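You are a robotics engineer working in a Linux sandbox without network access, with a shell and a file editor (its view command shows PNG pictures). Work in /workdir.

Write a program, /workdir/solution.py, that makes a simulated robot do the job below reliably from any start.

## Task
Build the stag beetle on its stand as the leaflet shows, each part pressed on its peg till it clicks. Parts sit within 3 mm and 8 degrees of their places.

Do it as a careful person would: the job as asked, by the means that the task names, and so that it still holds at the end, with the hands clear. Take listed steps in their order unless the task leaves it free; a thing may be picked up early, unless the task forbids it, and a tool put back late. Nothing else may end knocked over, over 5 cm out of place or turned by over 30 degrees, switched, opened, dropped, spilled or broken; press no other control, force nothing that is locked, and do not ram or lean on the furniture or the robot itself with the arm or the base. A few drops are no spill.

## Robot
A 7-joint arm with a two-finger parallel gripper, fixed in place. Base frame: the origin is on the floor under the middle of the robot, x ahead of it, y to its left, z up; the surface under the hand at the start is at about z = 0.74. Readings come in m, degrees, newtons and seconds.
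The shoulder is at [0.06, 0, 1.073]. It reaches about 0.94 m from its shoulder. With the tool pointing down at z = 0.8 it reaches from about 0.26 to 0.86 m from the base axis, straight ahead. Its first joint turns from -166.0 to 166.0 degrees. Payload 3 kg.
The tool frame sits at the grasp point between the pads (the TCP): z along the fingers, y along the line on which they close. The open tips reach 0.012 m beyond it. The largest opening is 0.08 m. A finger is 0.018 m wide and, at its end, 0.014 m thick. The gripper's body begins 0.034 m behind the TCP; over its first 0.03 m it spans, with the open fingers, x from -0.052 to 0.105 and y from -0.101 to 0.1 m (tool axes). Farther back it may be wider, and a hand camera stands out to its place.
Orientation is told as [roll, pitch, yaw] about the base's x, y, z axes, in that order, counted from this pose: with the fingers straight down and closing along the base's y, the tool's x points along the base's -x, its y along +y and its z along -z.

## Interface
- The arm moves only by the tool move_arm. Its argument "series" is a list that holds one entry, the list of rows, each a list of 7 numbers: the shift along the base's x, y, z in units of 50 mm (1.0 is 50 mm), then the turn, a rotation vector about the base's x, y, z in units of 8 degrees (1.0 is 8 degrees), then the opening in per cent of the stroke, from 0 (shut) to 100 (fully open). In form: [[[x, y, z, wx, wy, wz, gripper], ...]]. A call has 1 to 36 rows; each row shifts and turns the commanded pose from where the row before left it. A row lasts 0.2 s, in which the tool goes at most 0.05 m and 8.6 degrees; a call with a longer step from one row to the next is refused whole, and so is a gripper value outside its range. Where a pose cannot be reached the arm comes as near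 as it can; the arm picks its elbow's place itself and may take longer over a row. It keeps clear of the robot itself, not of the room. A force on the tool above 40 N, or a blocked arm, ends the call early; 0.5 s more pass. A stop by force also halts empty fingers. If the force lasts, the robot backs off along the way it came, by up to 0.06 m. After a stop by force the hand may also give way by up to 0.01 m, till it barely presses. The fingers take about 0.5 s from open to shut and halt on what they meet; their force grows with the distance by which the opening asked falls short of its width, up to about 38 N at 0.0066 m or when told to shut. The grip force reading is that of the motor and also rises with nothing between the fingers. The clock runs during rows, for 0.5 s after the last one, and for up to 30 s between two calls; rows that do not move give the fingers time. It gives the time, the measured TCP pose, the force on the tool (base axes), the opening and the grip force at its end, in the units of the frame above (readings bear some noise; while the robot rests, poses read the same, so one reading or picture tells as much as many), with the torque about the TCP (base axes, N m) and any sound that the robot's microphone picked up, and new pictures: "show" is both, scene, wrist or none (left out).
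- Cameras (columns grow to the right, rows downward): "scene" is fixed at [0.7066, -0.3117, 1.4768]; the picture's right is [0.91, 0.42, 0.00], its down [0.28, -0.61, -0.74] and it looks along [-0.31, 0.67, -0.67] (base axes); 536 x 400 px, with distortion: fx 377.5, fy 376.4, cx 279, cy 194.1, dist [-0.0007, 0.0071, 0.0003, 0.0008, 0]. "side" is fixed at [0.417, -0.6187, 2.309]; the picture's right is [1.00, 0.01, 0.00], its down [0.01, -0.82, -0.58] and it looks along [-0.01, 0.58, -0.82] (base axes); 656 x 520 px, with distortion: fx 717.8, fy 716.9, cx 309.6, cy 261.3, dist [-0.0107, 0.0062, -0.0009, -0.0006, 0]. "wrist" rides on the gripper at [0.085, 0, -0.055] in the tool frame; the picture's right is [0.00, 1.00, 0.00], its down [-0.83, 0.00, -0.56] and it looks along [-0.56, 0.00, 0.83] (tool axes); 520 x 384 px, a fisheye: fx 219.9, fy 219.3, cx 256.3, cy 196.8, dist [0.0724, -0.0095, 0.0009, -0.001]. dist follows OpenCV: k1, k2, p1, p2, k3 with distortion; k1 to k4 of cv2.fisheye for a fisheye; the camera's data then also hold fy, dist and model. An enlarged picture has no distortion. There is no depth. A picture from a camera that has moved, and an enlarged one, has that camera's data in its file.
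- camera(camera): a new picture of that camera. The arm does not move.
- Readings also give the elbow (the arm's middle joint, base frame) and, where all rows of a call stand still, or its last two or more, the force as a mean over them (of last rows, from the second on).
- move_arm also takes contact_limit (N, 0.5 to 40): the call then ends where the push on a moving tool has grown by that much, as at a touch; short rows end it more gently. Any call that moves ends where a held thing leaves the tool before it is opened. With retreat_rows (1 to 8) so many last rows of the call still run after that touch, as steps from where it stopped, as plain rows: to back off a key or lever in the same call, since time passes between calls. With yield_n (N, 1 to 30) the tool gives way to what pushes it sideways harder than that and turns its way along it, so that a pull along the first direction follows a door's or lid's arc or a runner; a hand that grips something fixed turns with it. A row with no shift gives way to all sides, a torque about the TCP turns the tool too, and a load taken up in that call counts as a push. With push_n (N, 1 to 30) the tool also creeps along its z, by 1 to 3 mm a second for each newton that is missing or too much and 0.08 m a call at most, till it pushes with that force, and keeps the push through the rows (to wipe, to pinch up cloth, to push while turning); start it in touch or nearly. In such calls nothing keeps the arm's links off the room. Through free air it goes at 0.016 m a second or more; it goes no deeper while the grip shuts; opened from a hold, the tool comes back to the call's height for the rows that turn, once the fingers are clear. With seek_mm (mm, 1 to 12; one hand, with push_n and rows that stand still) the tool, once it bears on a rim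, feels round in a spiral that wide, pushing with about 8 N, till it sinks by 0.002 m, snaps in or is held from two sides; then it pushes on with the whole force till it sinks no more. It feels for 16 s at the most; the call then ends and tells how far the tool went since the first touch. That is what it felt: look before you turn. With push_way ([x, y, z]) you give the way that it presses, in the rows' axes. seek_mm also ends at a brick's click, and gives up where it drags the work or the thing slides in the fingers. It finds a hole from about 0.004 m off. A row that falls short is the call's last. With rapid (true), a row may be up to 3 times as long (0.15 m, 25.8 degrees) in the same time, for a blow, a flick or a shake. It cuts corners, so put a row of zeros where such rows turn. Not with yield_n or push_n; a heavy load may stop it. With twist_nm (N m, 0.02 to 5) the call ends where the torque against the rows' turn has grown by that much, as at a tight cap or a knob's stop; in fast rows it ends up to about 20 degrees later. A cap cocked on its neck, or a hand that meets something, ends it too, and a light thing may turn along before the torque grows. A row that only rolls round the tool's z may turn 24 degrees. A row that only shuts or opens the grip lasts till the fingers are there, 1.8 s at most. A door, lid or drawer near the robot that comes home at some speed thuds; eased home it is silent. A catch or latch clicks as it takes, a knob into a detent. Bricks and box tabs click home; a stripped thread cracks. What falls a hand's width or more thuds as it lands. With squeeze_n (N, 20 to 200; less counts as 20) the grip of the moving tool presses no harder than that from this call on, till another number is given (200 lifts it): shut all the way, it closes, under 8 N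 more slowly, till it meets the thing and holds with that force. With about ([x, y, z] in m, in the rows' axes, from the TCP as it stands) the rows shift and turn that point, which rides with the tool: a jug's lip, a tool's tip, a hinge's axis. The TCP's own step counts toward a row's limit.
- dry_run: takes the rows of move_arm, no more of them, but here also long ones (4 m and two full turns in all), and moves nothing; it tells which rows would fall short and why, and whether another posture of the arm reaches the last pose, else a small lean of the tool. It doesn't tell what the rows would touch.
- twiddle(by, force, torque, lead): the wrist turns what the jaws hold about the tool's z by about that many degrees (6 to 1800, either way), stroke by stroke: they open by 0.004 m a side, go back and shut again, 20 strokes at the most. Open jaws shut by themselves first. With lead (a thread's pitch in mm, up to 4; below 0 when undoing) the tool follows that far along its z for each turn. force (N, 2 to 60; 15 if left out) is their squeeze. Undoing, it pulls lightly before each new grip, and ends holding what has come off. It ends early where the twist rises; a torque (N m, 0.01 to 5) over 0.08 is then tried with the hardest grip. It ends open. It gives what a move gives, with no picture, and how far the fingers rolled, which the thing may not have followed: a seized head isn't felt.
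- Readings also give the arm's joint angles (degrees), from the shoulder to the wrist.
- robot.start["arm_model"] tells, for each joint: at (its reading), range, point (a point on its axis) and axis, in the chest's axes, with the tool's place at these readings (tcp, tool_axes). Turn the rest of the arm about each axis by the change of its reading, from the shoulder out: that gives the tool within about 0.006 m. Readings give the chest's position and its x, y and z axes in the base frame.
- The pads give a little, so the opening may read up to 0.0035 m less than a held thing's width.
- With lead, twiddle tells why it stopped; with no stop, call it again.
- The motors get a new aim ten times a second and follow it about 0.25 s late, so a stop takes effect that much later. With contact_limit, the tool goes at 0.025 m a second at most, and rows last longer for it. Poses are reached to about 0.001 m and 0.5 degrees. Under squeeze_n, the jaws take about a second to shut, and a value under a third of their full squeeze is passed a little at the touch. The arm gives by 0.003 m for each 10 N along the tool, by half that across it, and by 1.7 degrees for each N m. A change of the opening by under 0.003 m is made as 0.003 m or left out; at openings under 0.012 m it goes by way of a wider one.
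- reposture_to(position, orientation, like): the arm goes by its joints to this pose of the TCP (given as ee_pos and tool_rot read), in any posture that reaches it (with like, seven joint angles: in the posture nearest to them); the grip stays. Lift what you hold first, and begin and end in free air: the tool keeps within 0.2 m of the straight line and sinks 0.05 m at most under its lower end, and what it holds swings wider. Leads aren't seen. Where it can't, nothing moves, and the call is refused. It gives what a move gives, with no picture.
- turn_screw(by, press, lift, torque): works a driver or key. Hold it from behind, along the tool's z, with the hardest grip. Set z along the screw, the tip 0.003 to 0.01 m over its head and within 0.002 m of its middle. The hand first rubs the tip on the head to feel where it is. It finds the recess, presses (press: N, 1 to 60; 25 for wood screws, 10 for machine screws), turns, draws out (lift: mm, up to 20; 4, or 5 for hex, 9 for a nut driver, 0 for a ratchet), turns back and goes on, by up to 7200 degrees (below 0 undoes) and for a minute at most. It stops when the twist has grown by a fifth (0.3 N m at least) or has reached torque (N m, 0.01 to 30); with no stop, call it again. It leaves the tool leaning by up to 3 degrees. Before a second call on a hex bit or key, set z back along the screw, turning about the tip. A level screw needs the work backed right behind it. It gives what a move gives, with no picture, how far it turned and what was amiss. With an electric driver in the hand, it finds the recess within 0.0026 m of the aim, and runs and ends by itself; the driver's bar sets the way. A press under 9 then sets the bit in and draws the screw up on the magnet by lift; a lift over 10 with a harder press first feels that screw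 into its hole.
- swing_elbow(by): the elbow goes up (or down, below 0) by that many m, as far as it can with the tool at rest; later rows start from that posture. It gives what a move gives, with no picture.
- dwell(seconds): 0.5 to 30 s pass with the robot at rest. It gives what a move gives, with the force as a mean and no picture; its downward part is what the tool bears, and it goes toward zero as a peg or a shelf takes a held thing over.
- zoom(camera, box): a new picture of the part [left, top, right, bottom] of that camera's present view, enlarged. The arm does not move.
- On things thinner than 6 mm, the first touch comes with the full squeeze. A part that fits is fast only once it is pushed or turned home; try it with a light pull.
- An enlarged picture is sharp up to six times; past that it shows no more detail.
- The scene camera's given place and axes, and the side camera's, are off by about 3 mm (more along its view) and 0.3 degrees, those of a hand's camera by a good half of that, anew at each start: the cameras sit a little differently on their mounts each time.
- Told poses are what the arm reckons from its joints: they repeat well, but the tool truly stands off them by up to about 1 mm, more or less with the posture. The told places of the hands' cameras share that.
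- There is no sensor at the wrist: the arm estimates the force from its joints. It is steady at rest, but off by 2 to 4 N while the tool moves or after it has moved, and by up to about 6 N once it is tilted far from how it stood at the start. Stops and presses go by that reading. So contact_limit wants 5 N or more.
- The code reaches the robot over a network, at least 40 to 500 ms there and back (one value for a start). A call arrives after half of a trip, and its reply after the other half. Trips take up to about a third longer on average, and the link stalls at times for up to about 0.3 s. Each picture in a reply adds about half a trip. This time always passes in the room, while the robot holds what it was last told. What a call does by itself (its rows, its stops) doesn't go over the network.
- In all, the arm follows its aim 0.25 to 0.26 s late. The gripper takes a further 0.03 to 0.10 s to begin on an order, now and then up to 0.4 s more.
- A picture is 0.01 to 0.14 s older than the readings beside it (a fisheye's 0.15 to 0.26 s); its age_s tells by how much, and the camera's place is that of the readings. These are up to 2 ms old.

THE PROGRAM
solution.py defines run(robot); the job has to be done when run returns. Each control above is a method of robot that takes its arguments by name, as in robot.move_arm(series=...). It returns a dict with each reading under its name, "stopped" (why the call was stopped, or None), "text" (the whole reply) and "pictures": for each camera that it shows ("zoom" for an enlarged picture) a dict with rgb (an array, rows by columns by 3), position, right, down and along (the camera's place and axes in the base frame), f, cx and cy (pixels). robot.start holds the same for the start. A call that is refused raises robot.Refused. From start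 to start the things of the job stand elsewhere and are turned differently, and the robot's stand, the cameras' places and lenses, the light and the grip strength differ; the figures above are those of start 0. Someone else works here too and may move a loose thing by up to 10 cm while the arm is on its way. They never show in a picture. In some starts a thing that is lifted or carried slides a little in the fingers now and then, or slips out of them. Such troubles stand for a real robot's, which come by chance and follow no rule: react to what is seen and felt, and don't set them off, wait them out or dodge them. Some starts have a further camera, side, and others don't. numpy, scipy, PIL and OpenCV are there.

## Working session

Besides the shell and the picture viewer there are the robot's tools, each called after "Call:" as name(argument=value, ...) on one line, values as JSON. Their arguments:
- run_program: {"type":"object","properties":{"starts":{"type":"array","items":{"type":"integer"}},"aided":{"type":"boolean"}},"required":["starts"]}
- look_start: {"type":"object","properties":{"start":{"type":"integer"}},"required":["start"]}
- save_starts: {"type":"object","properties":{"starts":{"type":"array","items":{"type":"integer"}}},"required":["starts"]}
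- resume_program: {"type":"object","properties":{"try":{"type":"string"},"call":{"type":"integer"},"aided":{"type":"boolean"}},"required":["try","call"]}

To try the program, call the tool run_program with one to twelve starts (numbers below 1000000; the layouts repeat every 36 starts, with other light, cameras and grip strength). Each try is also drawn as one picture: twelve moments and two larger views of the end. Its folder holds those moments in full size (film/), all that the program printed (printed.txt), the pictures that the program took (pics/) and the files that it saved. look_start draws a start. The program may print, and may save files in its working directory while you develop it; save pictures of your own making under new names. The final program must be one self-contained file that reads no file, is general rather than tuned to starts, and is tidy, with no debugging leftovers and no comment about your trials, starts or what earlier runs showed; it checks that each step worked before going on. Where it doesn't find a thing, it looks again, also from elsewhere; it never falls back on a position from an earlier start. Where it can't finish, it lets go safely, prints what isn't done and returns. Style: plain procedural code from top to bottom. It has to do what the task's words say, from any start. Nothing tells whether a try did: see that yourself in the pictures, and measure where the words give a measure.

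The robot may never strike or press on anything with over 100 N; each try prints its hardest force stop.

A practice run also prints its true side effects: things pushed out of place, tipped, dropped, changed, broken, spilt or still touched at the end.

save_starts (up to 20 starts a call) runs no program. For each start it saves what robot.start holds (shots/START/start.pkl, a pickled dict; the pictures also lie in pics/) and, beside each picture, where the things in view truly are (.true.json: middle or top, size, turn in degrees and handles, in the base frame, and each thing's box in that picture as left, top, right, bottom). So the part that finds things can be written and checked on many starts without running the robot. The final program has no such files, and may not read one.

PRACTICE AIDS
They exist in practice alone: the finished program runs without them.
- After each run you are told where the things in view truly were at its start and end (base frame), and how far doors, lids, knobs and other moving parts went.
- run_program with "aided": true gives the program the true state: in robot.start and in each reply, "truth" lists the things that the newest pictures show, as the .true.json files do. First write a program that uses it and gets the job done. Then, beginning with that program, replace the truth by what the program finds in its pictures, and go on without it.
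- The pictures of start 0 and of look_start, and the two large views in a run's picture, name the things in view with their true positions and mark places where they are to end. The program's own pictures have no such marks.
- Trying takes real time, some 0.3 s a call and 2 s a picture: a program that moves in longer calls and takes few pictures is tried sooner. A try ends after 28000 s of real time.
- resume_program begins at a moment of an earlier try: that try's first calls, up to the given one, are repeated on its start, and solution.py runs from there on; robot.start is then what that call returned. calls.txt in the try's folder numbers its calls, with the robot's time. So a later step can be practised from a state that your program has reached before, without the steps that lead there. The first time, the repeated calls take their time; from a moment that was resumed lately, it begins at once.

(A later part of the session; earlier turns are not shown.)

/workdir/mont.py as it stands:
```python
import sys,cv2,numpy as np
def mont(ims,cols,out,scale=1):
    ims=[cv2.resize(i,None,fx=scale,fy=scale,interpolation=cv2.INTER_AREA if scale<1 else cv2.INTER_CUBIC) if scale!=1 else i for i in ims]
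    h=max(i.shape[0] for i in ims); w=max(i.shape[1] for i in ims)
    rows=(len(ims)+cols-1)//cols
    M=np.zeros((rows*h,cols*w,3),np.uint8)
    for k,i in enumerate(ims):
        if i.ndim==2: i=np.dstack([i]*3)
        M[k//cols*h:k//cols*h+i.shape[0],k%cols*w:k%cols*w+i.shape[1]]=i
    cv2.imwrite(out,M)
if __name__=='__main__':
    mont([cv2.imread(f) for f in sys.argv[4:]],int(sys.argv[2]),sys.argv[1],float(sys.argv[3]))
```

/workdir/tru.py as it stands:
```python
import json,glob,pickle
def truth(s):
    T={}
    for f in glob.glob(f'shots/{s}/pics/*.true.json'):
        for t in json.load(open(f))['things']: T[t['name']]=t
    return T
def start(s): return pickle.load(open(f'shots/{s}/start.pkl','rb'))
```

View /workdir/v/a.png

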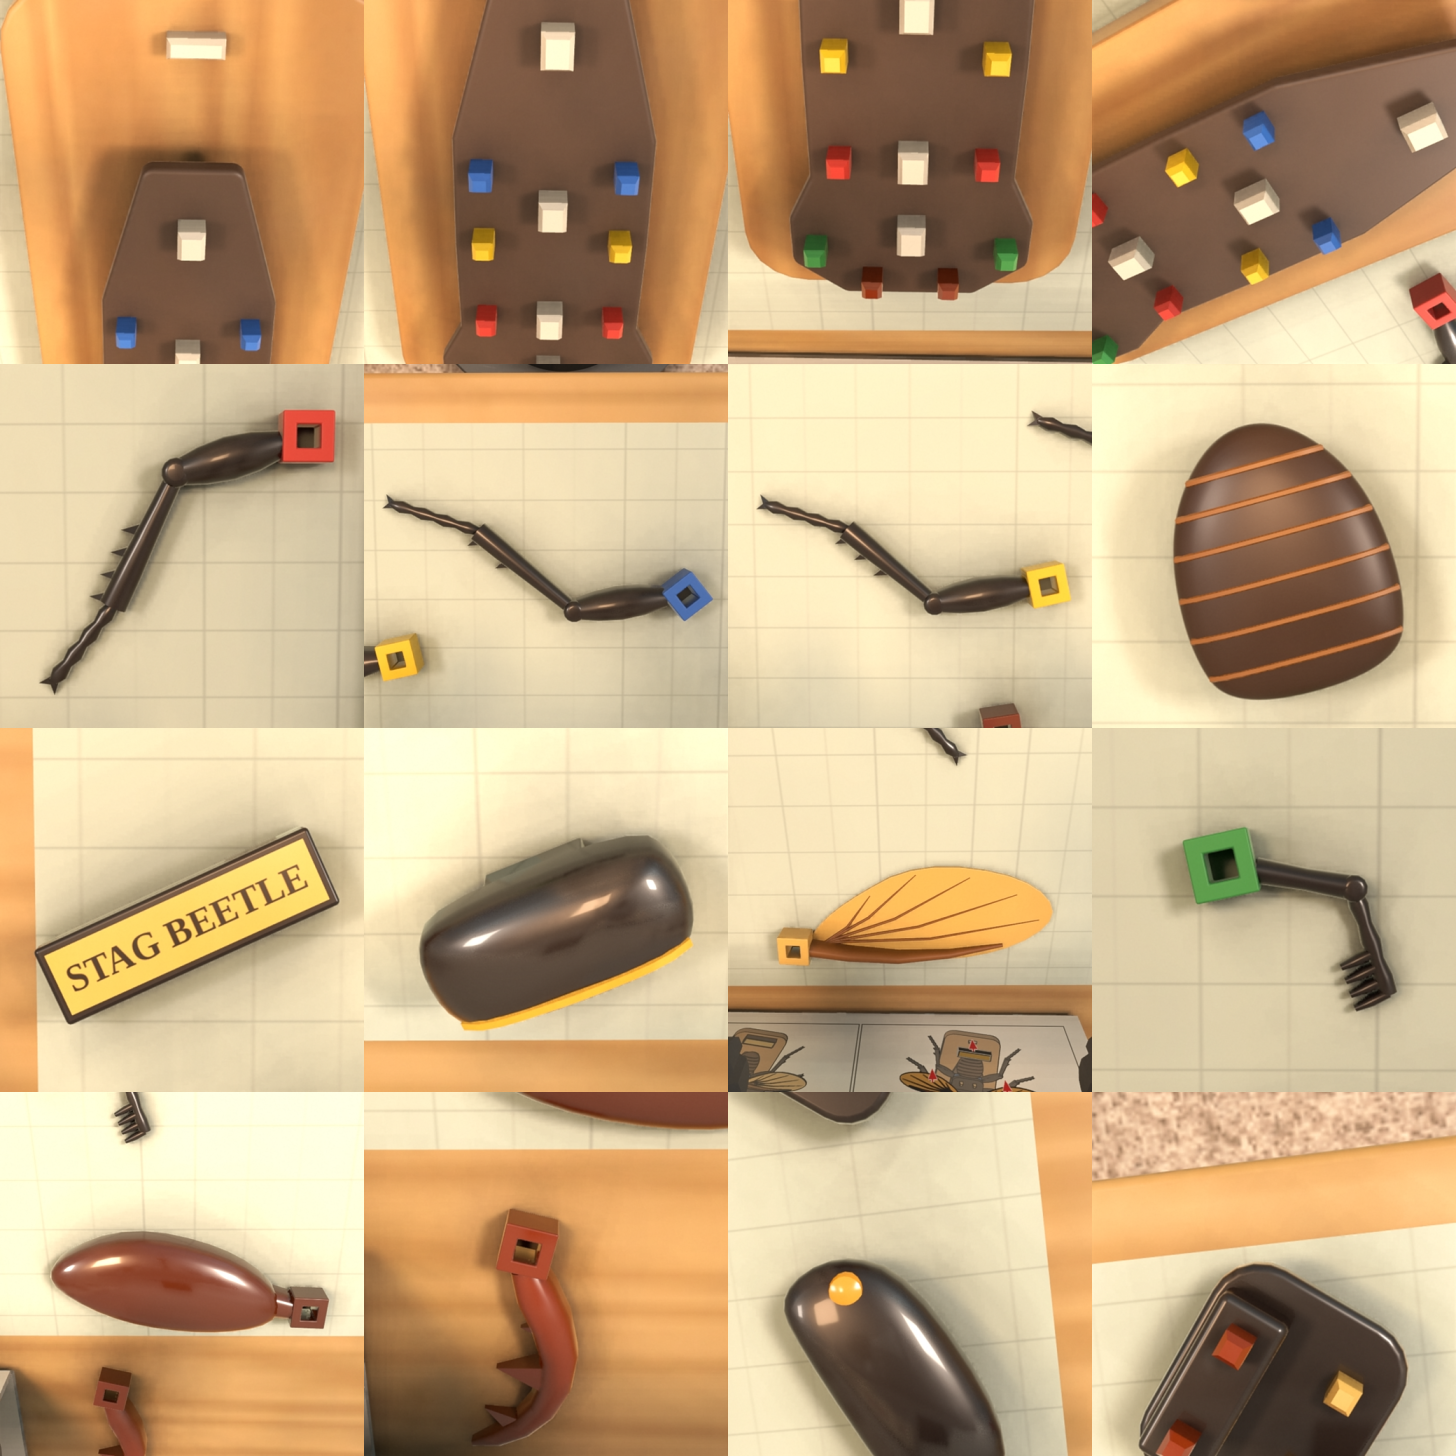

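View /workdir/v/b.png

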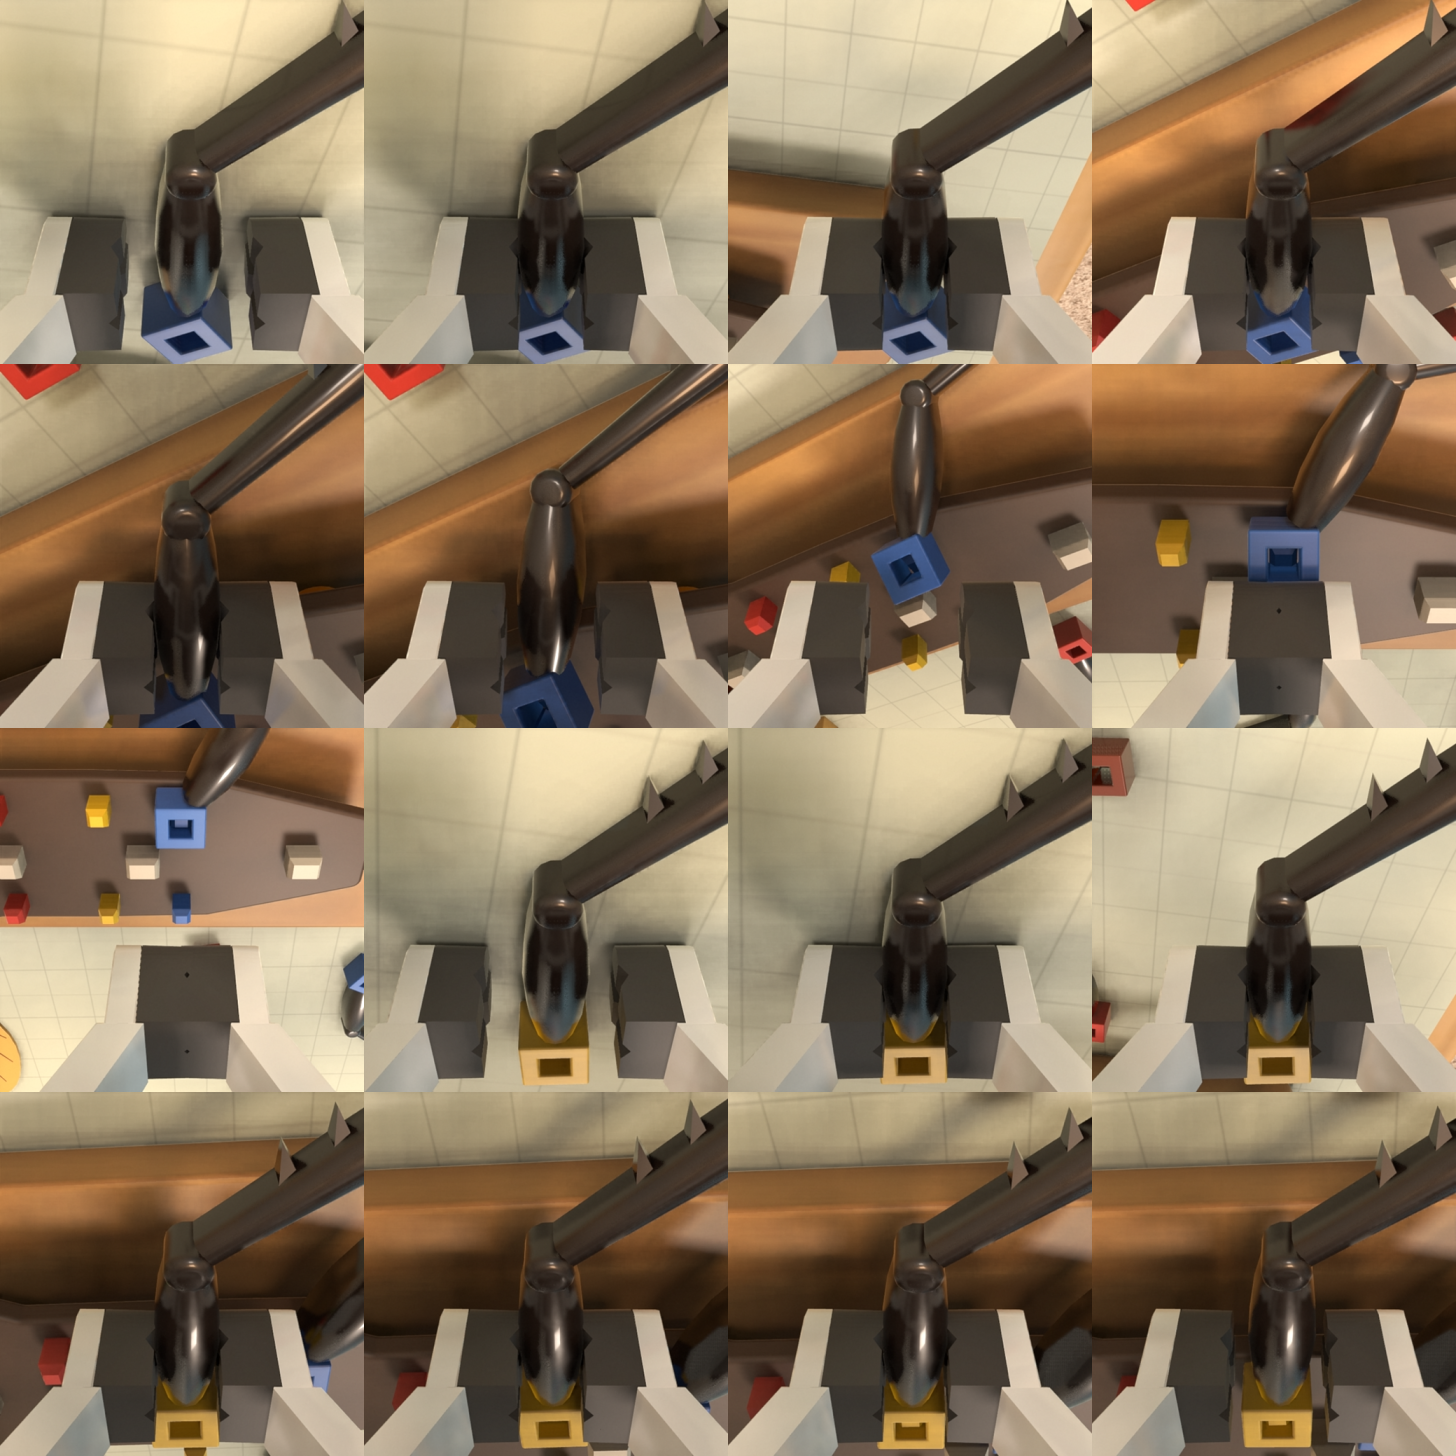

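```bash
cd /workdir; python3 - <<'E'
import pickle,cv2,numpy as np
from mont import mont
L,T,x=pickle.load(open('cal7b.pkl','rb'))
H=[l for l in L if l[0] in('hand','fing')]
mont([l[1]['pictures']['zoom']['rgb'][:,:,::-1] for l in H],4,'v/a.png',0.7)
for l in H: print(l[0],l[2]['ee_pos'],l[2]['tool_rot'],l[2]['grip_width'],np.round(l[1]['pictures']['zoom']['position'],2))
from tru import *
d=start(0); print(d['arm_model']); print(d.keys())
E
cut -c1-230 runs/010_start7/printed.txt | tail -48
```

```text
hand [0.4031, 0.2633, 0.876] [0.1, -4.2, -60.2] 0.0801 [0.26 0.75 1.57]
hand [0.4031, 0.2633, 0.876] [0.1, -4.2, -60.2] 0.0801 [0.26 0.75 1.57]
fing [0.4031, 0.2633, 0.876] [0.1, -4.2, -60.2] 0.0801 [0.36 0.34 0.92]
hand [0.438, 0.3319, 0.8948] [0.1, -1.1, -61.2] 0.0234 [0.26 0.75 1.57]
hand [0.438, 0.3319, 0.8948] [0.1, -1.1, -61.2] 0.0234 [0.26 0.75 1.57]
fing [0.438, 0.3319, 0.8948] [0.1, -1.1, -61.2] 0.0234 [0.4  0.41 0.95]
hand [0.4366, 0.3324, 0.8947] [0.2, -1.1, -60.7] 0.0234 [0.26 0.75 1.57]
hand [0.4366, 0.3324, 0.8947] [0.2, -1.1, -60.7] 0.0234 [0.26 0.75 1.57]
fing [0.4366, 0.3324, 0.8947] [0.2, -1.1, -60.7] 0.0234 [0.39 0.41 0.95]
hand [0.4501, 0.35, 0.8998] [-0.2, -0.3, -150.0] 0.0 [0.26 0.75 1.57]
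hand [0.4501, 0.35, 0.8998] [-0.2, -0.3, -150.0] 0.0 [0.26 0.75 1.57]
fing [0.4501, 0.35, 0.8998] [-0.2, -0.3, -150.0] 0.0 [0.52 0.39 0.95]
{'at': [70.73, -10.7, 13.67, 128.29, 2.85, 62.14, 82.86], 'range': [[-164.0, 164.0], [-99.0, 99.0], [-164.0, 164.0], [6.0, 174.0], [-164.0, 164.0], [-33.0, 179.0], [-209.0, 119.0]], 'point': [[0.06, 0.0, 0.0], [0.06, 0.0, 0.0], [0.0406, -0.0554, 0.3105], [0.0482, 0.0254, 0.3254], [0.0912, 0.401, 0.2188], [0.0912, 0.401, 0.2188], [0.1022, 0.4883, 0.1118]], 'axis': [[0.0, 0.0, 1.0], [-0.944, 0.33, 0.0], [-0.0613, -0.1753, 0.9826], [-0.9939, 0.1014, -0.0439], [0.1101, 0.8773, -0.4672], [-0.9922, 0.1246, 0.0], [0.0, 0.0001, -1.0]], 'slides': [False, False, False, False, False, False, False], 'tcp': [0.1022, 0.4883, 0.0118], 'tool_axes': [[-1.0, 0.0003, 0.0], [0.0003, 1.0, 0.0001], [0.0, 0.0001, -1.0]]}
dict_keys(['stopped', 'text', 't', 'ee_pos', 'tool_rot', 'wrist_force', 'torque', 'grip_width', 'grasp_force', 'joint angles', 'elbow', 'chest position', 'chest axes', 'pictures', 'arm_model'])
over 13.4 [490.3  83.  801.1] [0.0, 0.0, 58.9] [-0.14, 1.99, 0.94] [-0.17, -0.02, 0.07] 0.0117 25.5 None []
d 15.1 [490.4  83.  799.7] [0.0, 0.0, 58.9] [0.66, 1.44, 0.56] [-0.17, 0.03, 0.12] 0.0117 25.1 None []
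d 16.4 [490.3  83.1 798.5] [0.0, 0.0, 58.9] [1.23, 2.05, -0.04] [-0.21, 0.13, 0.1] 0.0117 25.2 None []
d 17.7 [490.2  83.  798.1] [0.0, 0.0, 58.9] [0.27, 1.81, 0.14] [-0.16, 0.02, 0.1] 0.0117 25.3 None []
d 19.0 [490.2  82.9 797.8] [0.0, -0.1, 58.9] [0.12, 2.05, 1.21] [-0.17, 0.02, 0.12] 0.0117 25.4 None []
d 20.3 [490.4  82.5 795.9] [0.0, 0.0, 58.8] [-0.62, 1.33, 1.27] [-0.13, -0.06, 0.11] 0.0117 25.3 None []
d 21.6 [489.7  83.9 795. ] [0.0, 0.0, 58.9] [-0.84, 2.29, 0.52] [-0.04, -0.04, 0.19] 0.0117 25.3 None []
d 22.9 [490.   83.7 794.6] [0.0, -0.1, 59.0] [-1.0, 5.12, 0.88] [-0.1, 0.02, 0.18] 0.0117 25.4 None []
d 24.2 [490.3  84.  792.7] [0.0, -0.1, 58.9] [-0.96, 2.8, 1.2] [-0.05, -0.08, 0.11] 0.0117 25.5 None []
d 25.6 [490.5  83.9 792.2] [0.0, -0.1, 59.0] [-0.93, 4.5, 2.19] [-0.11, -0.01, 0.1] 0.0117 25.1 None []
d 26.9 [490.6  83.8 790.8] [0.0, -0.1, 59.0] [-1.4, 2.72, 0.61] [0.04, -0.11, 0.11] 0.0117 25.0 None []
d 28.2 [490.6  83.9 790.8] [-0.1, -0.1, 58.8] [0.9, 1.51, 0.74] [0.05, -0.13, 0.06] 0.0117 25.2 None []
d 29.6 [490.8  83.8 789.6] [-0.1, -0.1, 58.8] [0.49, 0.46, 2.81] [0.14, -0.2, 0.07] 0.0117 24.2 None []
d 30.9 [490.3  83.9 788.8] [0.0, -0.1, 58.8] [-0.41, 0.62, 3.17] [0.08, -0.2, 0.04] 0.0117 24.9 None []
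d 32.2 [490.3  83.9 788.8] [0.1, -0.1, 58.9] [-2.81, -0.22, 6.21] [0.13, -0.18, 0.09] 0.0117 25.1 None []
d 33.5 [490.3  83.9 788.7] [0.1, -0.2, 58.9] [-3.73, -0.31, 9.04] [0.15, -0.15, 0.11] 0.0117 25.0 None []
open 36.0 [490.2  83.8 788.8] [0.1, -0.2, 58.9] [-0.65, -0.21, -0.08] [0.0, -0.04, 0.05] 0.0177 0.0 None []
[{'name': 'beetle stand', 'centre': [0.507, 0.122, 0.762], 'size': [0.11, 0.225, 0.045], 'yaw': -91.0, 'tilt': 0, 'foot_top_z': [0.74, 0.785]}, {'name': 'right hind leg', 'centre': [0.454, 0.073, 0.768], 'size': [0.076, 0.108, 0.0
over 40.5 [502.3 103.5 807. ] [-0.1, -0.1, 88.8] [-1.38, 3.58, 11.86] [0.04, 0.06, 0.04] 0.0 19.2 None []
p 42.1 [502.4 103.5 806.9] [-0.1, 0.0, 88.9] [-3.37, 2.62, 15.3] [0.03, 0.13, 0.07] 0.0 19.6 None []
p 43.4 [502.4 103.6 806.8] [-0.1, -0.1, 88.9] [-4.21, 2.34, 17.96] [0.04, 0.14, 0.07] 0.0 19.8 None []
p 44.7 [502.4 103.6 806.8] [-0.1, -0.1, 88.9] [-4.9, 2.17, 20.25] [0.03, 0.15, 0.07] 0.0 19.0 None []
p 46.0 [502.4 103.7 806.7] [-0.1, -0.1, 88.9] [-4.99, 2.34, 20.62] [0.02, 0.16, 0.05] 0.0 19.3 None []
p 47.3 [502.4 103.9 806.7] [-0.1, -0.1, 88.9] [-5.92, 2.03, 23.33] [0.02, 0.15, 0.05] 0.0 19.6 None []
p 48.6 [502.4 104.  806.6] [-0.2, -0.1, 88.8] [-4.08, 2.57, 25.23] [0.01, 0.14, 0.0] 0.0 19.8 None []
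p 49.9 [502.5 104.7 806.4] [-0.2, -0.2, 89.0] [-5.21, 3.37, 27.81] [0.01, 0.19, 0.11] 0.0 19.8 None []
[{'name': 'beetle stand', 'centre': [0.507, 0.122, 0.762], 'size': [0.11, 0.225, 0.045], 'yaw': -91.0, 'tilt': 0, 'foot_top_z': [0.74, 0.785]}, {'name': 'right hind leg', 'centre': [0.453, 0.073, 0.783], 'size': [0.076, 0.108, 0.0
at 55.3 [ 437.1 -103.4  753.6] [0.3, 0.1, 100.2] [-0.7, 1.8, 1.9] [-0.23, 0.0, 0.1] 0.024 0.1 None []
grip 57.3 [ 437.  -103.3  753.7] [0.3, 0.1, 100.2] [-1.2, 2.0, 2.14] [-0.26, -0.06, 0.1] 0.0114 25.0 None []
over 63.1 [524.2  81.1 801.1] [-0.2, -0.2, 85.5] [-0.39, 0.29, -0.05] [0.0, -0.08, 0.09] 0.0114 24.4 None []
touch 64.9 [524.6  82.  791.1] [-0.2, -0.2, 85.5] [-1.5, -0.1, 3.4] [0.07, -0.08, 0.03] 0.0114 24.4 stopped in row 1: the force on the tool changed by as much as was asked; the commanded pose now lies on the row's line, as far alo
seek 72.2 [519.4  78.7 789.8] [-0.3, 0.0, 84.8] [0.35, 0.25, 8.41] [-0.2, -0.27, 0.0] 0.0114 25.1 stopped in row 6: it sank and bears again, or is held from two sides; the commanded pose is now the measured one ['the tool went sin
open 74.0 [519.9  78.9 790. ] [-0.3, 0.0, 84.9] [-0.05, 0.42, 0.42] [-0.03, 0.04, 0.05] 0.0174 0.1 None []
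[{'name': 'beetle stand', 'centre': [0.504, 0.119, 0.762], 'size': [0.11, 0.225, 0.045], 'yaw': -92.0, 'tilt': 0, 'foot_top_z': [0.74, 0.785]}, {'name': 'right middle leg', 'centre': [0.495, 0.055, 0.782], 'size': [0.104, 0.06, 0.
over 78.2 [525.5 101.4 802.1] [0.2, 0.3, 88.7] [-0.67, 1.11, 0.68] [-0.17, -0.03, 0.04] 0.0 17.7 None []
p 79.8 [525.5 101.5 802.2] [0.2, 0.3, 88.7] [-0.77, 1.0, 1.45] [-0.17, 0.0, 0.04] 0.0 17.0 None []
p 81.1 [525.5 101.4 800.7] [0.2, 0.3, 88.7] [-0.39, -1.73, 1.0] [0.11, 0.01, 0.05] 0.0 17.4 None []
p 82.5 [525.6 101.6 800.1] [0.1, 0.3, 88.7] [-1.02, -0.82, 1.75] [0.01, -0.01, 0.08] 0.0 17.4 None []
p 83.8 [525.7 101.5 800.1] [0.1, 0.3, 88.7] [-1.26, -0.92, 3.43] [0.04, -0.02, 0.09] 0.0 17.1 None []
p 85.1 [525.7 101.5 800. ] [0.1, 0.3, 88.7] [-2.04, -1.23, 6.02] [0.03, 0.01, 0.06] 0.0 17.5 None []
p 86.4 [525.8 101.5 800. ] [0.1, 0.3, 88.7] [-2.95, -1.48, 8.74] [0.01, 0.01, 0.06] 0.0 17.2 None []
p 87.7 [525.8 101.5 800. ] [0.1, 0.3, 88.6] [-3.73, -1.75, 11.34] [0.02, 0.06, 0.07] 0.0 17.5 None []
p 89.0 [525.9 101.5 800. ] [0.1, 0.3, 88.6] [-4.55, -2.02, 13.96] [0.01, 0.05, 0.05] 0.0 17.3 None []
p 90.3 [526.1 101.4 800. ] [0.1, 0.3, 88.6] [-5.4, -2.29, 16.59] [0.02, 0.07, 0.03] 0.0 17.1 None []
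p 91.6 [526.2 101.3 800. ] [0.1, 0.3, 88.5] [-6.26, -2.49, 19.27] [-0.01, 0.08, 0.02] 0.0 17.9 None []
p 93.0 [526.4 101.3 800. ] [0.1, 0.3, 88.5] [-7.08, -2.72, 21.94] [-0.04, 0.1, 0.01] 0.0 16.8 None []
p 94.3 [526.5 101.2 799.9] [-0.1, 0.2, 88.5] [-5.27, -2.16, 23.58] [-0.03, 0.09, -0.02] 0.0 17.4 None []
[{'name': 'beetle stand', 'centre': [0.504, 0.119, 0.762], 'size': [0.11, 0.225, 0.045], 'yaw': -92.0, 'tilt': 0, 'foot_top_z': [0.74, 0.785]}, {'name': 'right middle leg', 'centre': [0.495, 0.055, 0.782], 'size': [0.104, 0.06, 0.
```

View /workdir/v/a.png

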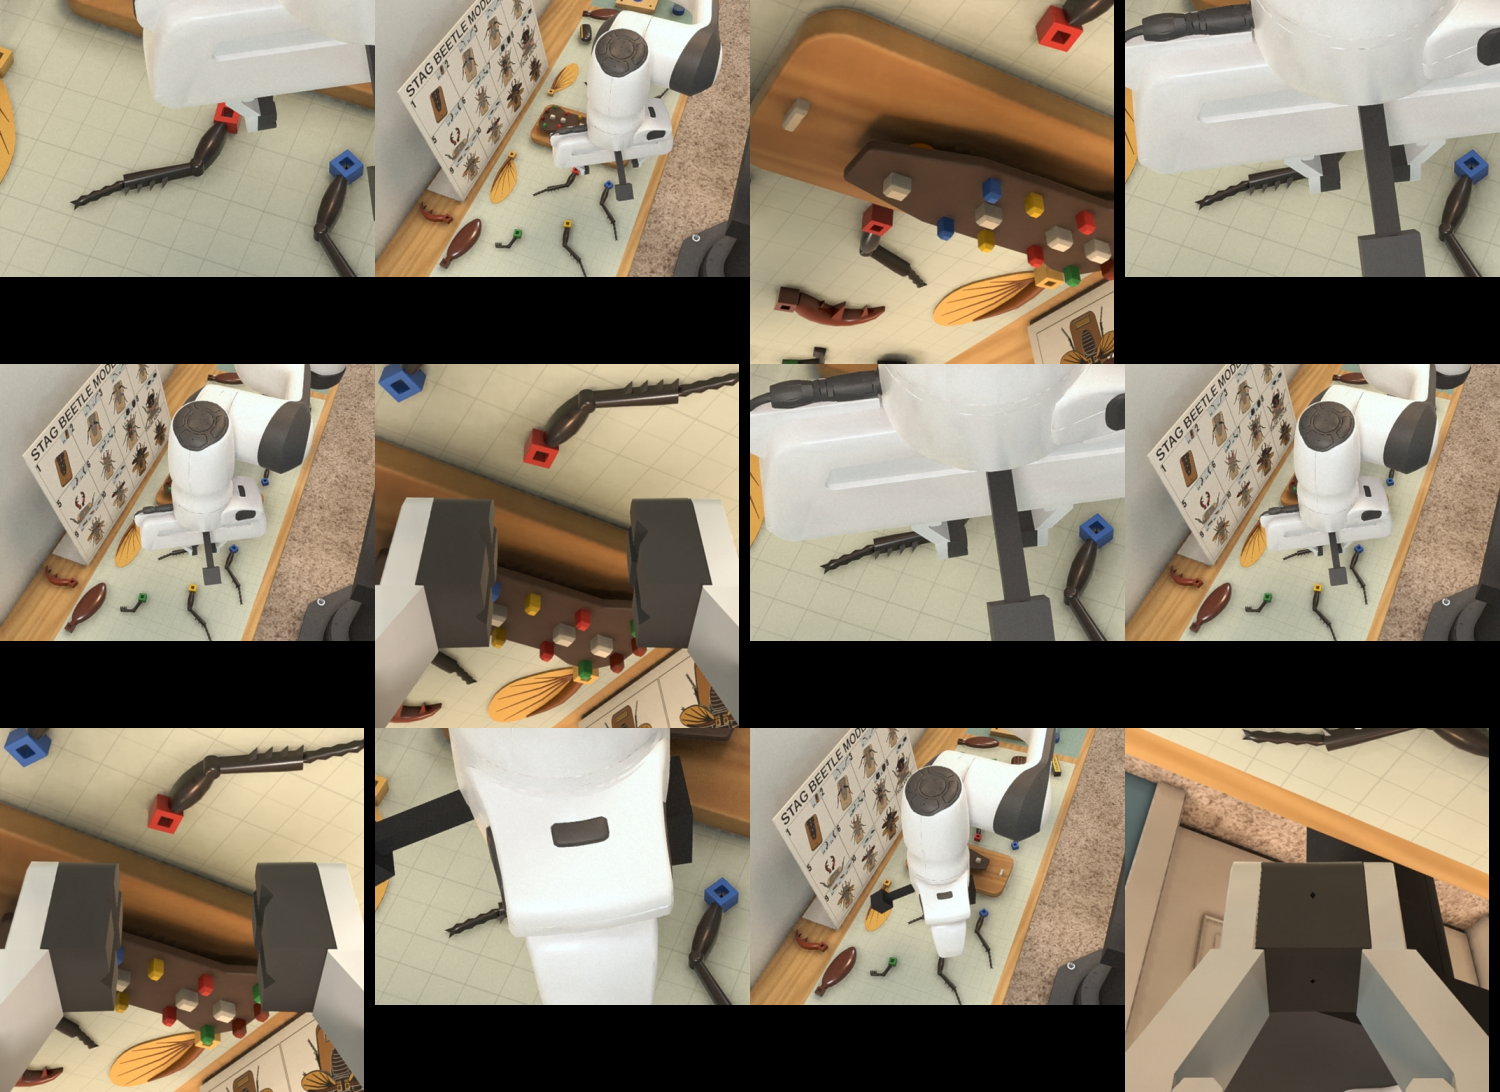

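```bash
cd /workdir; mkdir -p src; cat > src/a_geom.py <<'E'
"""Builds the stag beetle on its stand. Lengths are in mm, angles in degrees, poses are 4x4 matrices."""
import cv2
import numpy as np
from scipy.interpolate import CubicSpline
from scipy.spatial import ConvexHull
from scipy.spatial.transform import Rotation


# ---------------------------------------------------------------- poses

def pose(x=0.0, y=0.0, z=0.0, yaw=0.0):
    c, s = np.cos(np.radians(yaw)), np.sin(np.radians(yaw))
    return np.array([[c, -s, 0, x], [s, c, 0, y], [0, 0, 1, z], [0, 0, 0, 1.0]])


def twist(shift=(0, 0, 0), turn=(0, 0, 0)):
    T = pose(*shift)
    T[:3, :3] = cv2.Rodrigues(np.radians(np.asarray(turn, float)))[0]
    return T


def inverse(T):
    return np.linalg.inv(T)


def apply(T, points):
    return np.asarray(points, float) @ T[:3, :3].T + T[:3, 3]


def rotation_of(T):
    return Rotation.from_matrix(T[:3, :3]).as_rotvec(degrees=True)


def yaw_of(T):
    return np.degrees(np.arctan2(T[1, 0] - T[0, 1], T[0, 0] + T[1, 1]))


def tilt_of(T):
    return np.degrees(np.arccos(np.clip(T[2, 2], -1, 1)))


def raised(T, dz):
    return pose(0, 0, dz) @ T


def wrap(angle):
    return (angle + 180) % 360 - 180


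DOWN = np.diag([-1.0, 1.0, -1.0, 1.0])


def hand_pose(x, y, z, yaw, lean=0.0, roll=0.0):
    """Fingers down, the camera behind them as seen along yaw; lean tips the wrist ahead."""
    return pose(x, y, z, yaw) @ twist(turn=(roll, 0, 0)) @ twist(turn=(0, lean, 0)) @ DOWN
E
cat > ex2.py <<'E'
import pickle
SHOULDER=np.array([60.,0,1073]); state={}
def tool_of(r):
    T=pose(*np.array(r['ee_pos'])*1e3); T[:3,:3]=Rotation.from_euler('xyz',r['tool_rot'],degrees=True).as_matrix(); return T@DOWN
def split(T):
    U=T@DOWN; az=np.degrees(np.arctan2(T[1,3],T[0,3]-60)); y=yaw_of(U); y=az+45+wrap(y-az-45)
    return np.r_[T[:3,3],y,rotation_of(U@pose(yaw=-y))]
def join(v): return twist(v[:3],v[4:])@pose(yaw=v[3])@DOWN
def go(robot,T,g=100,hold=2):
    A=tool_of(state['r']); a,b=split(A),split(T)
    n=int(max(1,np.ceil(np.linalg.norm(b[:3]-a[:3])/40),np.ceil(np.linalg.norm(b[3:]-a[3:])/7.5)))
    P=[join(a+(b-a)*k/n) for k in range(n+1)]
    rows=[[*map(float,(q[:3,3]-p[:3,3])/50),*map(float,rotation_of(q@inverse(p))/8),g] for p,q in zip(P,P[1:])]+[[0]*6+[g]]*hold
    for i in range(0,len(rows),36):
        r=robot.move_arm(series=[rows[i:i+36]]); state['r']=r
        if r['stopped']: print(r['stopped']); break
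    return r
def run(robot):
    state['r']=robot.start; c=robot.start['pictures']['scene']; L=[]
    p=np.array([330.,330,1130]); d=p-np.array(c['position'])*1e3; d/=np.linalg.norm(d)
    az=np.degrees(np.arctan2(d[1],d[0])); print(az,d)
    go(robot,hand_pose(*p,45))
    for yaw in (-45,0,45,90,135,180):
        T=pose(*p,az)@twist(turn=(0,35,0))@pose(yaw=yaw-az+8)@DOWN
        r=go(robot,T,g=40); print(r['joint angles'],r['ee_pos'])
        q=apply(tool_of(r),[0,0,-80])/1e3-c['position']; u=c['cx']+c['f']*(q@c['right'])/(q@c['along']); v=c['cy']+c['f']*(q@c['down'])/(q@c['along'])
        L.append((r,robot.zoom(camera='scene',box=[int(u-110),int(v-100),int(u+110),int(v+100)])))
    pickle.dump(L,open('log.pkl','wb'))
E
cat src/a_geom.py ex2.py > solution.py; grep -o "right hind leg[^}]*}" runs/010_start7/printed.txt; python3 -c "
from tru import *
c=start(7)['pictures']['scene']; print(c['position'],c['along'],c['right'])"
```

```text
right hind leg', 'centre': [0.454, 0.073, 0.768], 'size': [0.076, 0.108, 0.012], 'yaw': -89.0, 'tilt': 34, 'foot_top_z': [0.741, 0.795]}
right hind leg', 'centre': [0.453, 0.073, 0.783], 'size': [0.076, 0.108, 0.012], 'yaw': -91.0, 'tilt': 0, 'foot_top_z': [0.777, 0.789]}
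[0.2646 0.7453 1.5699] [ 0.2064 -0.5515 -0.8082] [-0.9366 -0.3504  0.    ]
```

Call:
run_program(starts=[7])

```text
start 7: the program crashed; ended at 6 s after 3 calls; force stops 0; side effects: none; picture: runs/011_start7/film.png
truly, at the start (base frame, m): beetle stand middle [0.507, 0.122, 0.762], turned -91.0 degrees; beetle abdomen middle [0.469, -0.246, 0.751], turned -75.0 degrees; beetle thorax middle [0.374, 0.509, 0.759], turned 143.0 degrees; neck shield middle [0.622, -0.198, 0.754], turned 113.0 degrees; beetle head middle [0.476, 0.513, 0.752], turned 27.0 degrees; name plate middle [0.387, -0.27, 0.747], turned 114.0 degrees; left front leg middle [0.518, 0.253, 0.746], turned -82.0 degrees; left middle leg middle [0.429, 0.379, 0.746], turned -80.0 degrees; left hind leg middle [0.39, 0.275, 0.746], turned -120.0 degrees; left jaw middle [0.719, 0.408, 0.746], turned -104.0 degrees; left feeler middle [0.556, 0.406, 0.746], turned -78.0 degrees; left wing middle [0.621, 0.281, 0.745], turned -93.0 degrees; left wing case middle [0.632, 0.444, 0.748], turned 87.0 degrees; right front leg middle [0.527, 0.0, 0.746], turned -90.0 degrees; right middle leg middle [0.42, -0.133, 0.746], turned -77.0 degrees; right hind leg middle [0.39, -0.025, 0.746], turned -51.0 degrees
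truly, at the end (base frame, m): beetle stand middle [0.507, 0.122, 0.762], turned -91.0 degrees; beetle abdomen middle [0.469, -0.246, 0.751], turned -75.0 degrees; beetle thorax middle [0.374, 0.509, 0.759], turned 143.0 degrees; neck shield middle [0.622, -0.198, 0.754], turned 113.0 degrees; beetle head middle [0.476, 0.513, 0.752], turned 27.0 degrees; name plate middle [0.387, -0.27, 0.747], turned 114.0 degrees; left front leg middle [0.518, 0.253, 0.746], turned -82.0 degrees; left middle leg middle [0.429, 0.379, 0.746], turned -80.0 degrees; left hind leg middle [0.39, 0.275, 0.746], turned -120.0 degrees; left jaw middle [0.719, 0.408, 0.746], turned -104.0 degrees; left feeler middle [0.556, 0.406, 0.746], turned -78.0 degrees; left wing middle [0.621, 0.281, 0.745], turned -93.0 degrees; left wing case middle [0.632, 0.444, 0.748], turned 87.0 degrees; right front leg middle [0.527, 0.0, 0.746], turned -90.0 degrees; right middle leg middle [0.42, -0.133, 0.746], turned -77.0 degrees; right hind leg middle [0.39, -0.025, 0.746], turned -51.0 degrees
-81.05075392176144 [ 0.10747871 -0.68250623 -0.722934  ]
[27.7, -34.1, 12.3, 148.2, 46.5, 55.5, 52.0] [0.3294, 0.3302, 1.1301]
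Traceback (most recent call last):
  File "solution.py", line 82, in run
    L.append((r,robot.zoom(camera='scene',box=[int(u-110),int(v-100),int(u+110),int(v+100)])))
                ~~~~~~~~~~^^^^^^^^^^^^^^^^^^^^^^^^^^^^^^^^^^^^^^^^^^^^^^^^^^^^^^^^^^^^^^^^^^
Refused: -24 is not a number from 0 to 400
```

```bash
cd /workdir; sed -i 's/p=np.array(\[330.,330,1130\])/p=np.array([370.,400,960])/; s/box=\[int(u-110),int(v-100),int(u+110),int(v+100)\]/box=[int(max(0,u-90)),int(max(0,v-80)),int(u+90),int(max(0,v-80))+150]/' ex2.py; cat src/a_geom.py ex2.py > solution.py
```

```text
(no output)
```

Call:
run_program(starts=[7], aided=true)

```text
start 7: the program ran to its end; ended at 20 s after 13 calls; force stops 0; side effects: none; picture: runs/012_start7/film.png
truly, at the start (base frame, m): beetle stand middle [0.507, 0.122, 0.762], turned -91.0 degrees; beetle abdomen middle [0.469, -0.246, 0.751], turned -75.0 degrees; beetle thorax middle [0.374, 0.509, 0.759], turned 143.0 degrees; neck shield middle [0.622, -0.198, 0.754], turned 113.0 degrees; beetle head middle [0.476, 0.513, 0.752], turned 27.0 degrees; name plate middle [0.387, -0.27, 0.747], turned 114.0 degrees; left front leg middle [0.518, 0.253, 0.746], turned -82.0 degrees; left middle leg middle [0.429, 0.379, 0.746], turned -80.0 degrees; left hind leg middle [0.39, 0.275, 0.746], turned -120.0 degrees; left jaw middle [0.719, 0.408, 0.746], turned -104.0 degrees; left feeler middle [0.556, 0.406, 0.746], turned -78.0 degrees; left wing middle [0.621, 0.281, 0.745], turned -93.0 degrees; left wing case middle [0.632, 0.444, 0.748], turned 87.0 degrees; right front leg middle [0.527, 0.0, 0.746], turned -90.0 degrees; right middle leg middle [0.42, -0.133, 0.746], turned -77.0 degrees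; right hind leg middle [0.39, -0.025, 0.746], turned -51.0 degrees
truly, at the end (base frame, m): beetle stand middle [0.507, 0.122, 0.762], turned -91.0 degrees; beetle abdomen middle [0.469, -0.246, 0.751], turned -75.0 degrees; beetle thorax middle [0.374, 0.509, 0.759], turned 143.0 degrees; neck shield middle [0.622, -0.198, 0.754], turned 113.0 degrees; beetle head middle [0.476, 0.513, 0.752], turned 27.0 degrees; name plate middle [0.387, -0.27, 0.747], turned 114.0 degrees; left front leg middle [0.518, 0.253, 0.746], turned -82.0 degrees; left middle leg middle [0.429, 0.379, 0.746], turned -80.0 degrees; left hind leg middle [0.39, 0.275, 0.746], turned -120.0 degrees; left jaw middle [0.719, 0.408, 0.746], turned -104.0 degrees; left feeler middle [0.556, 0.406, 0.746], turned -78.0 degrees; left wing middle [0.621, 0.281, 0.745], turned -93.0 degrees; left wing case middle [0.632, 0.444, 0.748], turned 87.0 degrees; right front leg middle [0.527, 0.0, 0.746], turned -90.0 degrees; right middle leg middle [0.42, -0.133, 0.746], turned -77.0 degrees; right hind leg middle [0.39, -0.025, 0.746], turned -51.0 degrees
-73.02561896301869 [ 0.1487136  -0.48719931 -0.86053536]
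[29.4, -1.2, 18.2, 141.8, 59.7, 35.1, 35.5] [0.3702, 0.3997, 0.96]
[29.5, -1.2, 18.1, 141.8, 59.5, 35.2, -9.4] [0.3697, 0.4001, 0.9599]
[29.6, -1.1, 18.0, 141.7, 59.9, 35.4, -54.5] [0.3705, 0.4001, 0.9599]
[29.8, -1.2, 18.0, 141.9, 59.9, 34.8, -99.3] [0.3697, 0.4005, 0.9601]
[29.8, -1.2, 17.8, 141.8, 59.4, 35.3, -144.1] [0.37, 0.3995, 0.96]
[29.9, -1.1, 17.6, 141.7, 60.1, 35.5, -189.9] [0.3699, 0.4002, 0.9602]
```

```bash
cd /workdir; cat > t1.py <<'E'
import pickle,sys
exec(open('src/a_geom.py').read()); exec(open('ex2.py').read())
from mont import mont
L=pickle.load(open('runs/012_start7/log.pkl','rb'))
def box(x,y,z): return np.array([[a,b,c] for a in x for b in y for c in z],float)
H=eval(open('hand.txt').read())
ims=[]
for r,z in L:
    c=z['pictures']['zoom']; im=np.ascontiguousarray(c['rgb'][:,:,::-1]); T=tool_of(r)
    for V in H:
        q=apply(T,V)/1e3-c['position']; uv=np.c_[c['cx']+c['f']*(q@c['right'])/(q@c['along']),c['cy']+c['f']*(q@c['down'])/(q@c['along'])]
        cv2.polylines(im,[cv2.convexHull(uv.astype(np.float32)).round().astype(int)],True,(0,0,255),1)
    ims.append(im)
mont(ims,3,'v/a.png',1.1)
E
cat > hand.txt <<'E'
[np.vstack([box((-20,20),(-101,100),(-34,-80)),box((-32,32),(-60,60),(-75,-105))]),box((-52,-30),(-40,40),(-40,-70)),box((65,105),(-15,15),(-45,-85)),box((-9,9),(16,30),(12,-34)),box((-9,9),(-16,-30),(12,-34))]
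E
python3 t1.py
```

```text
(no output)
```

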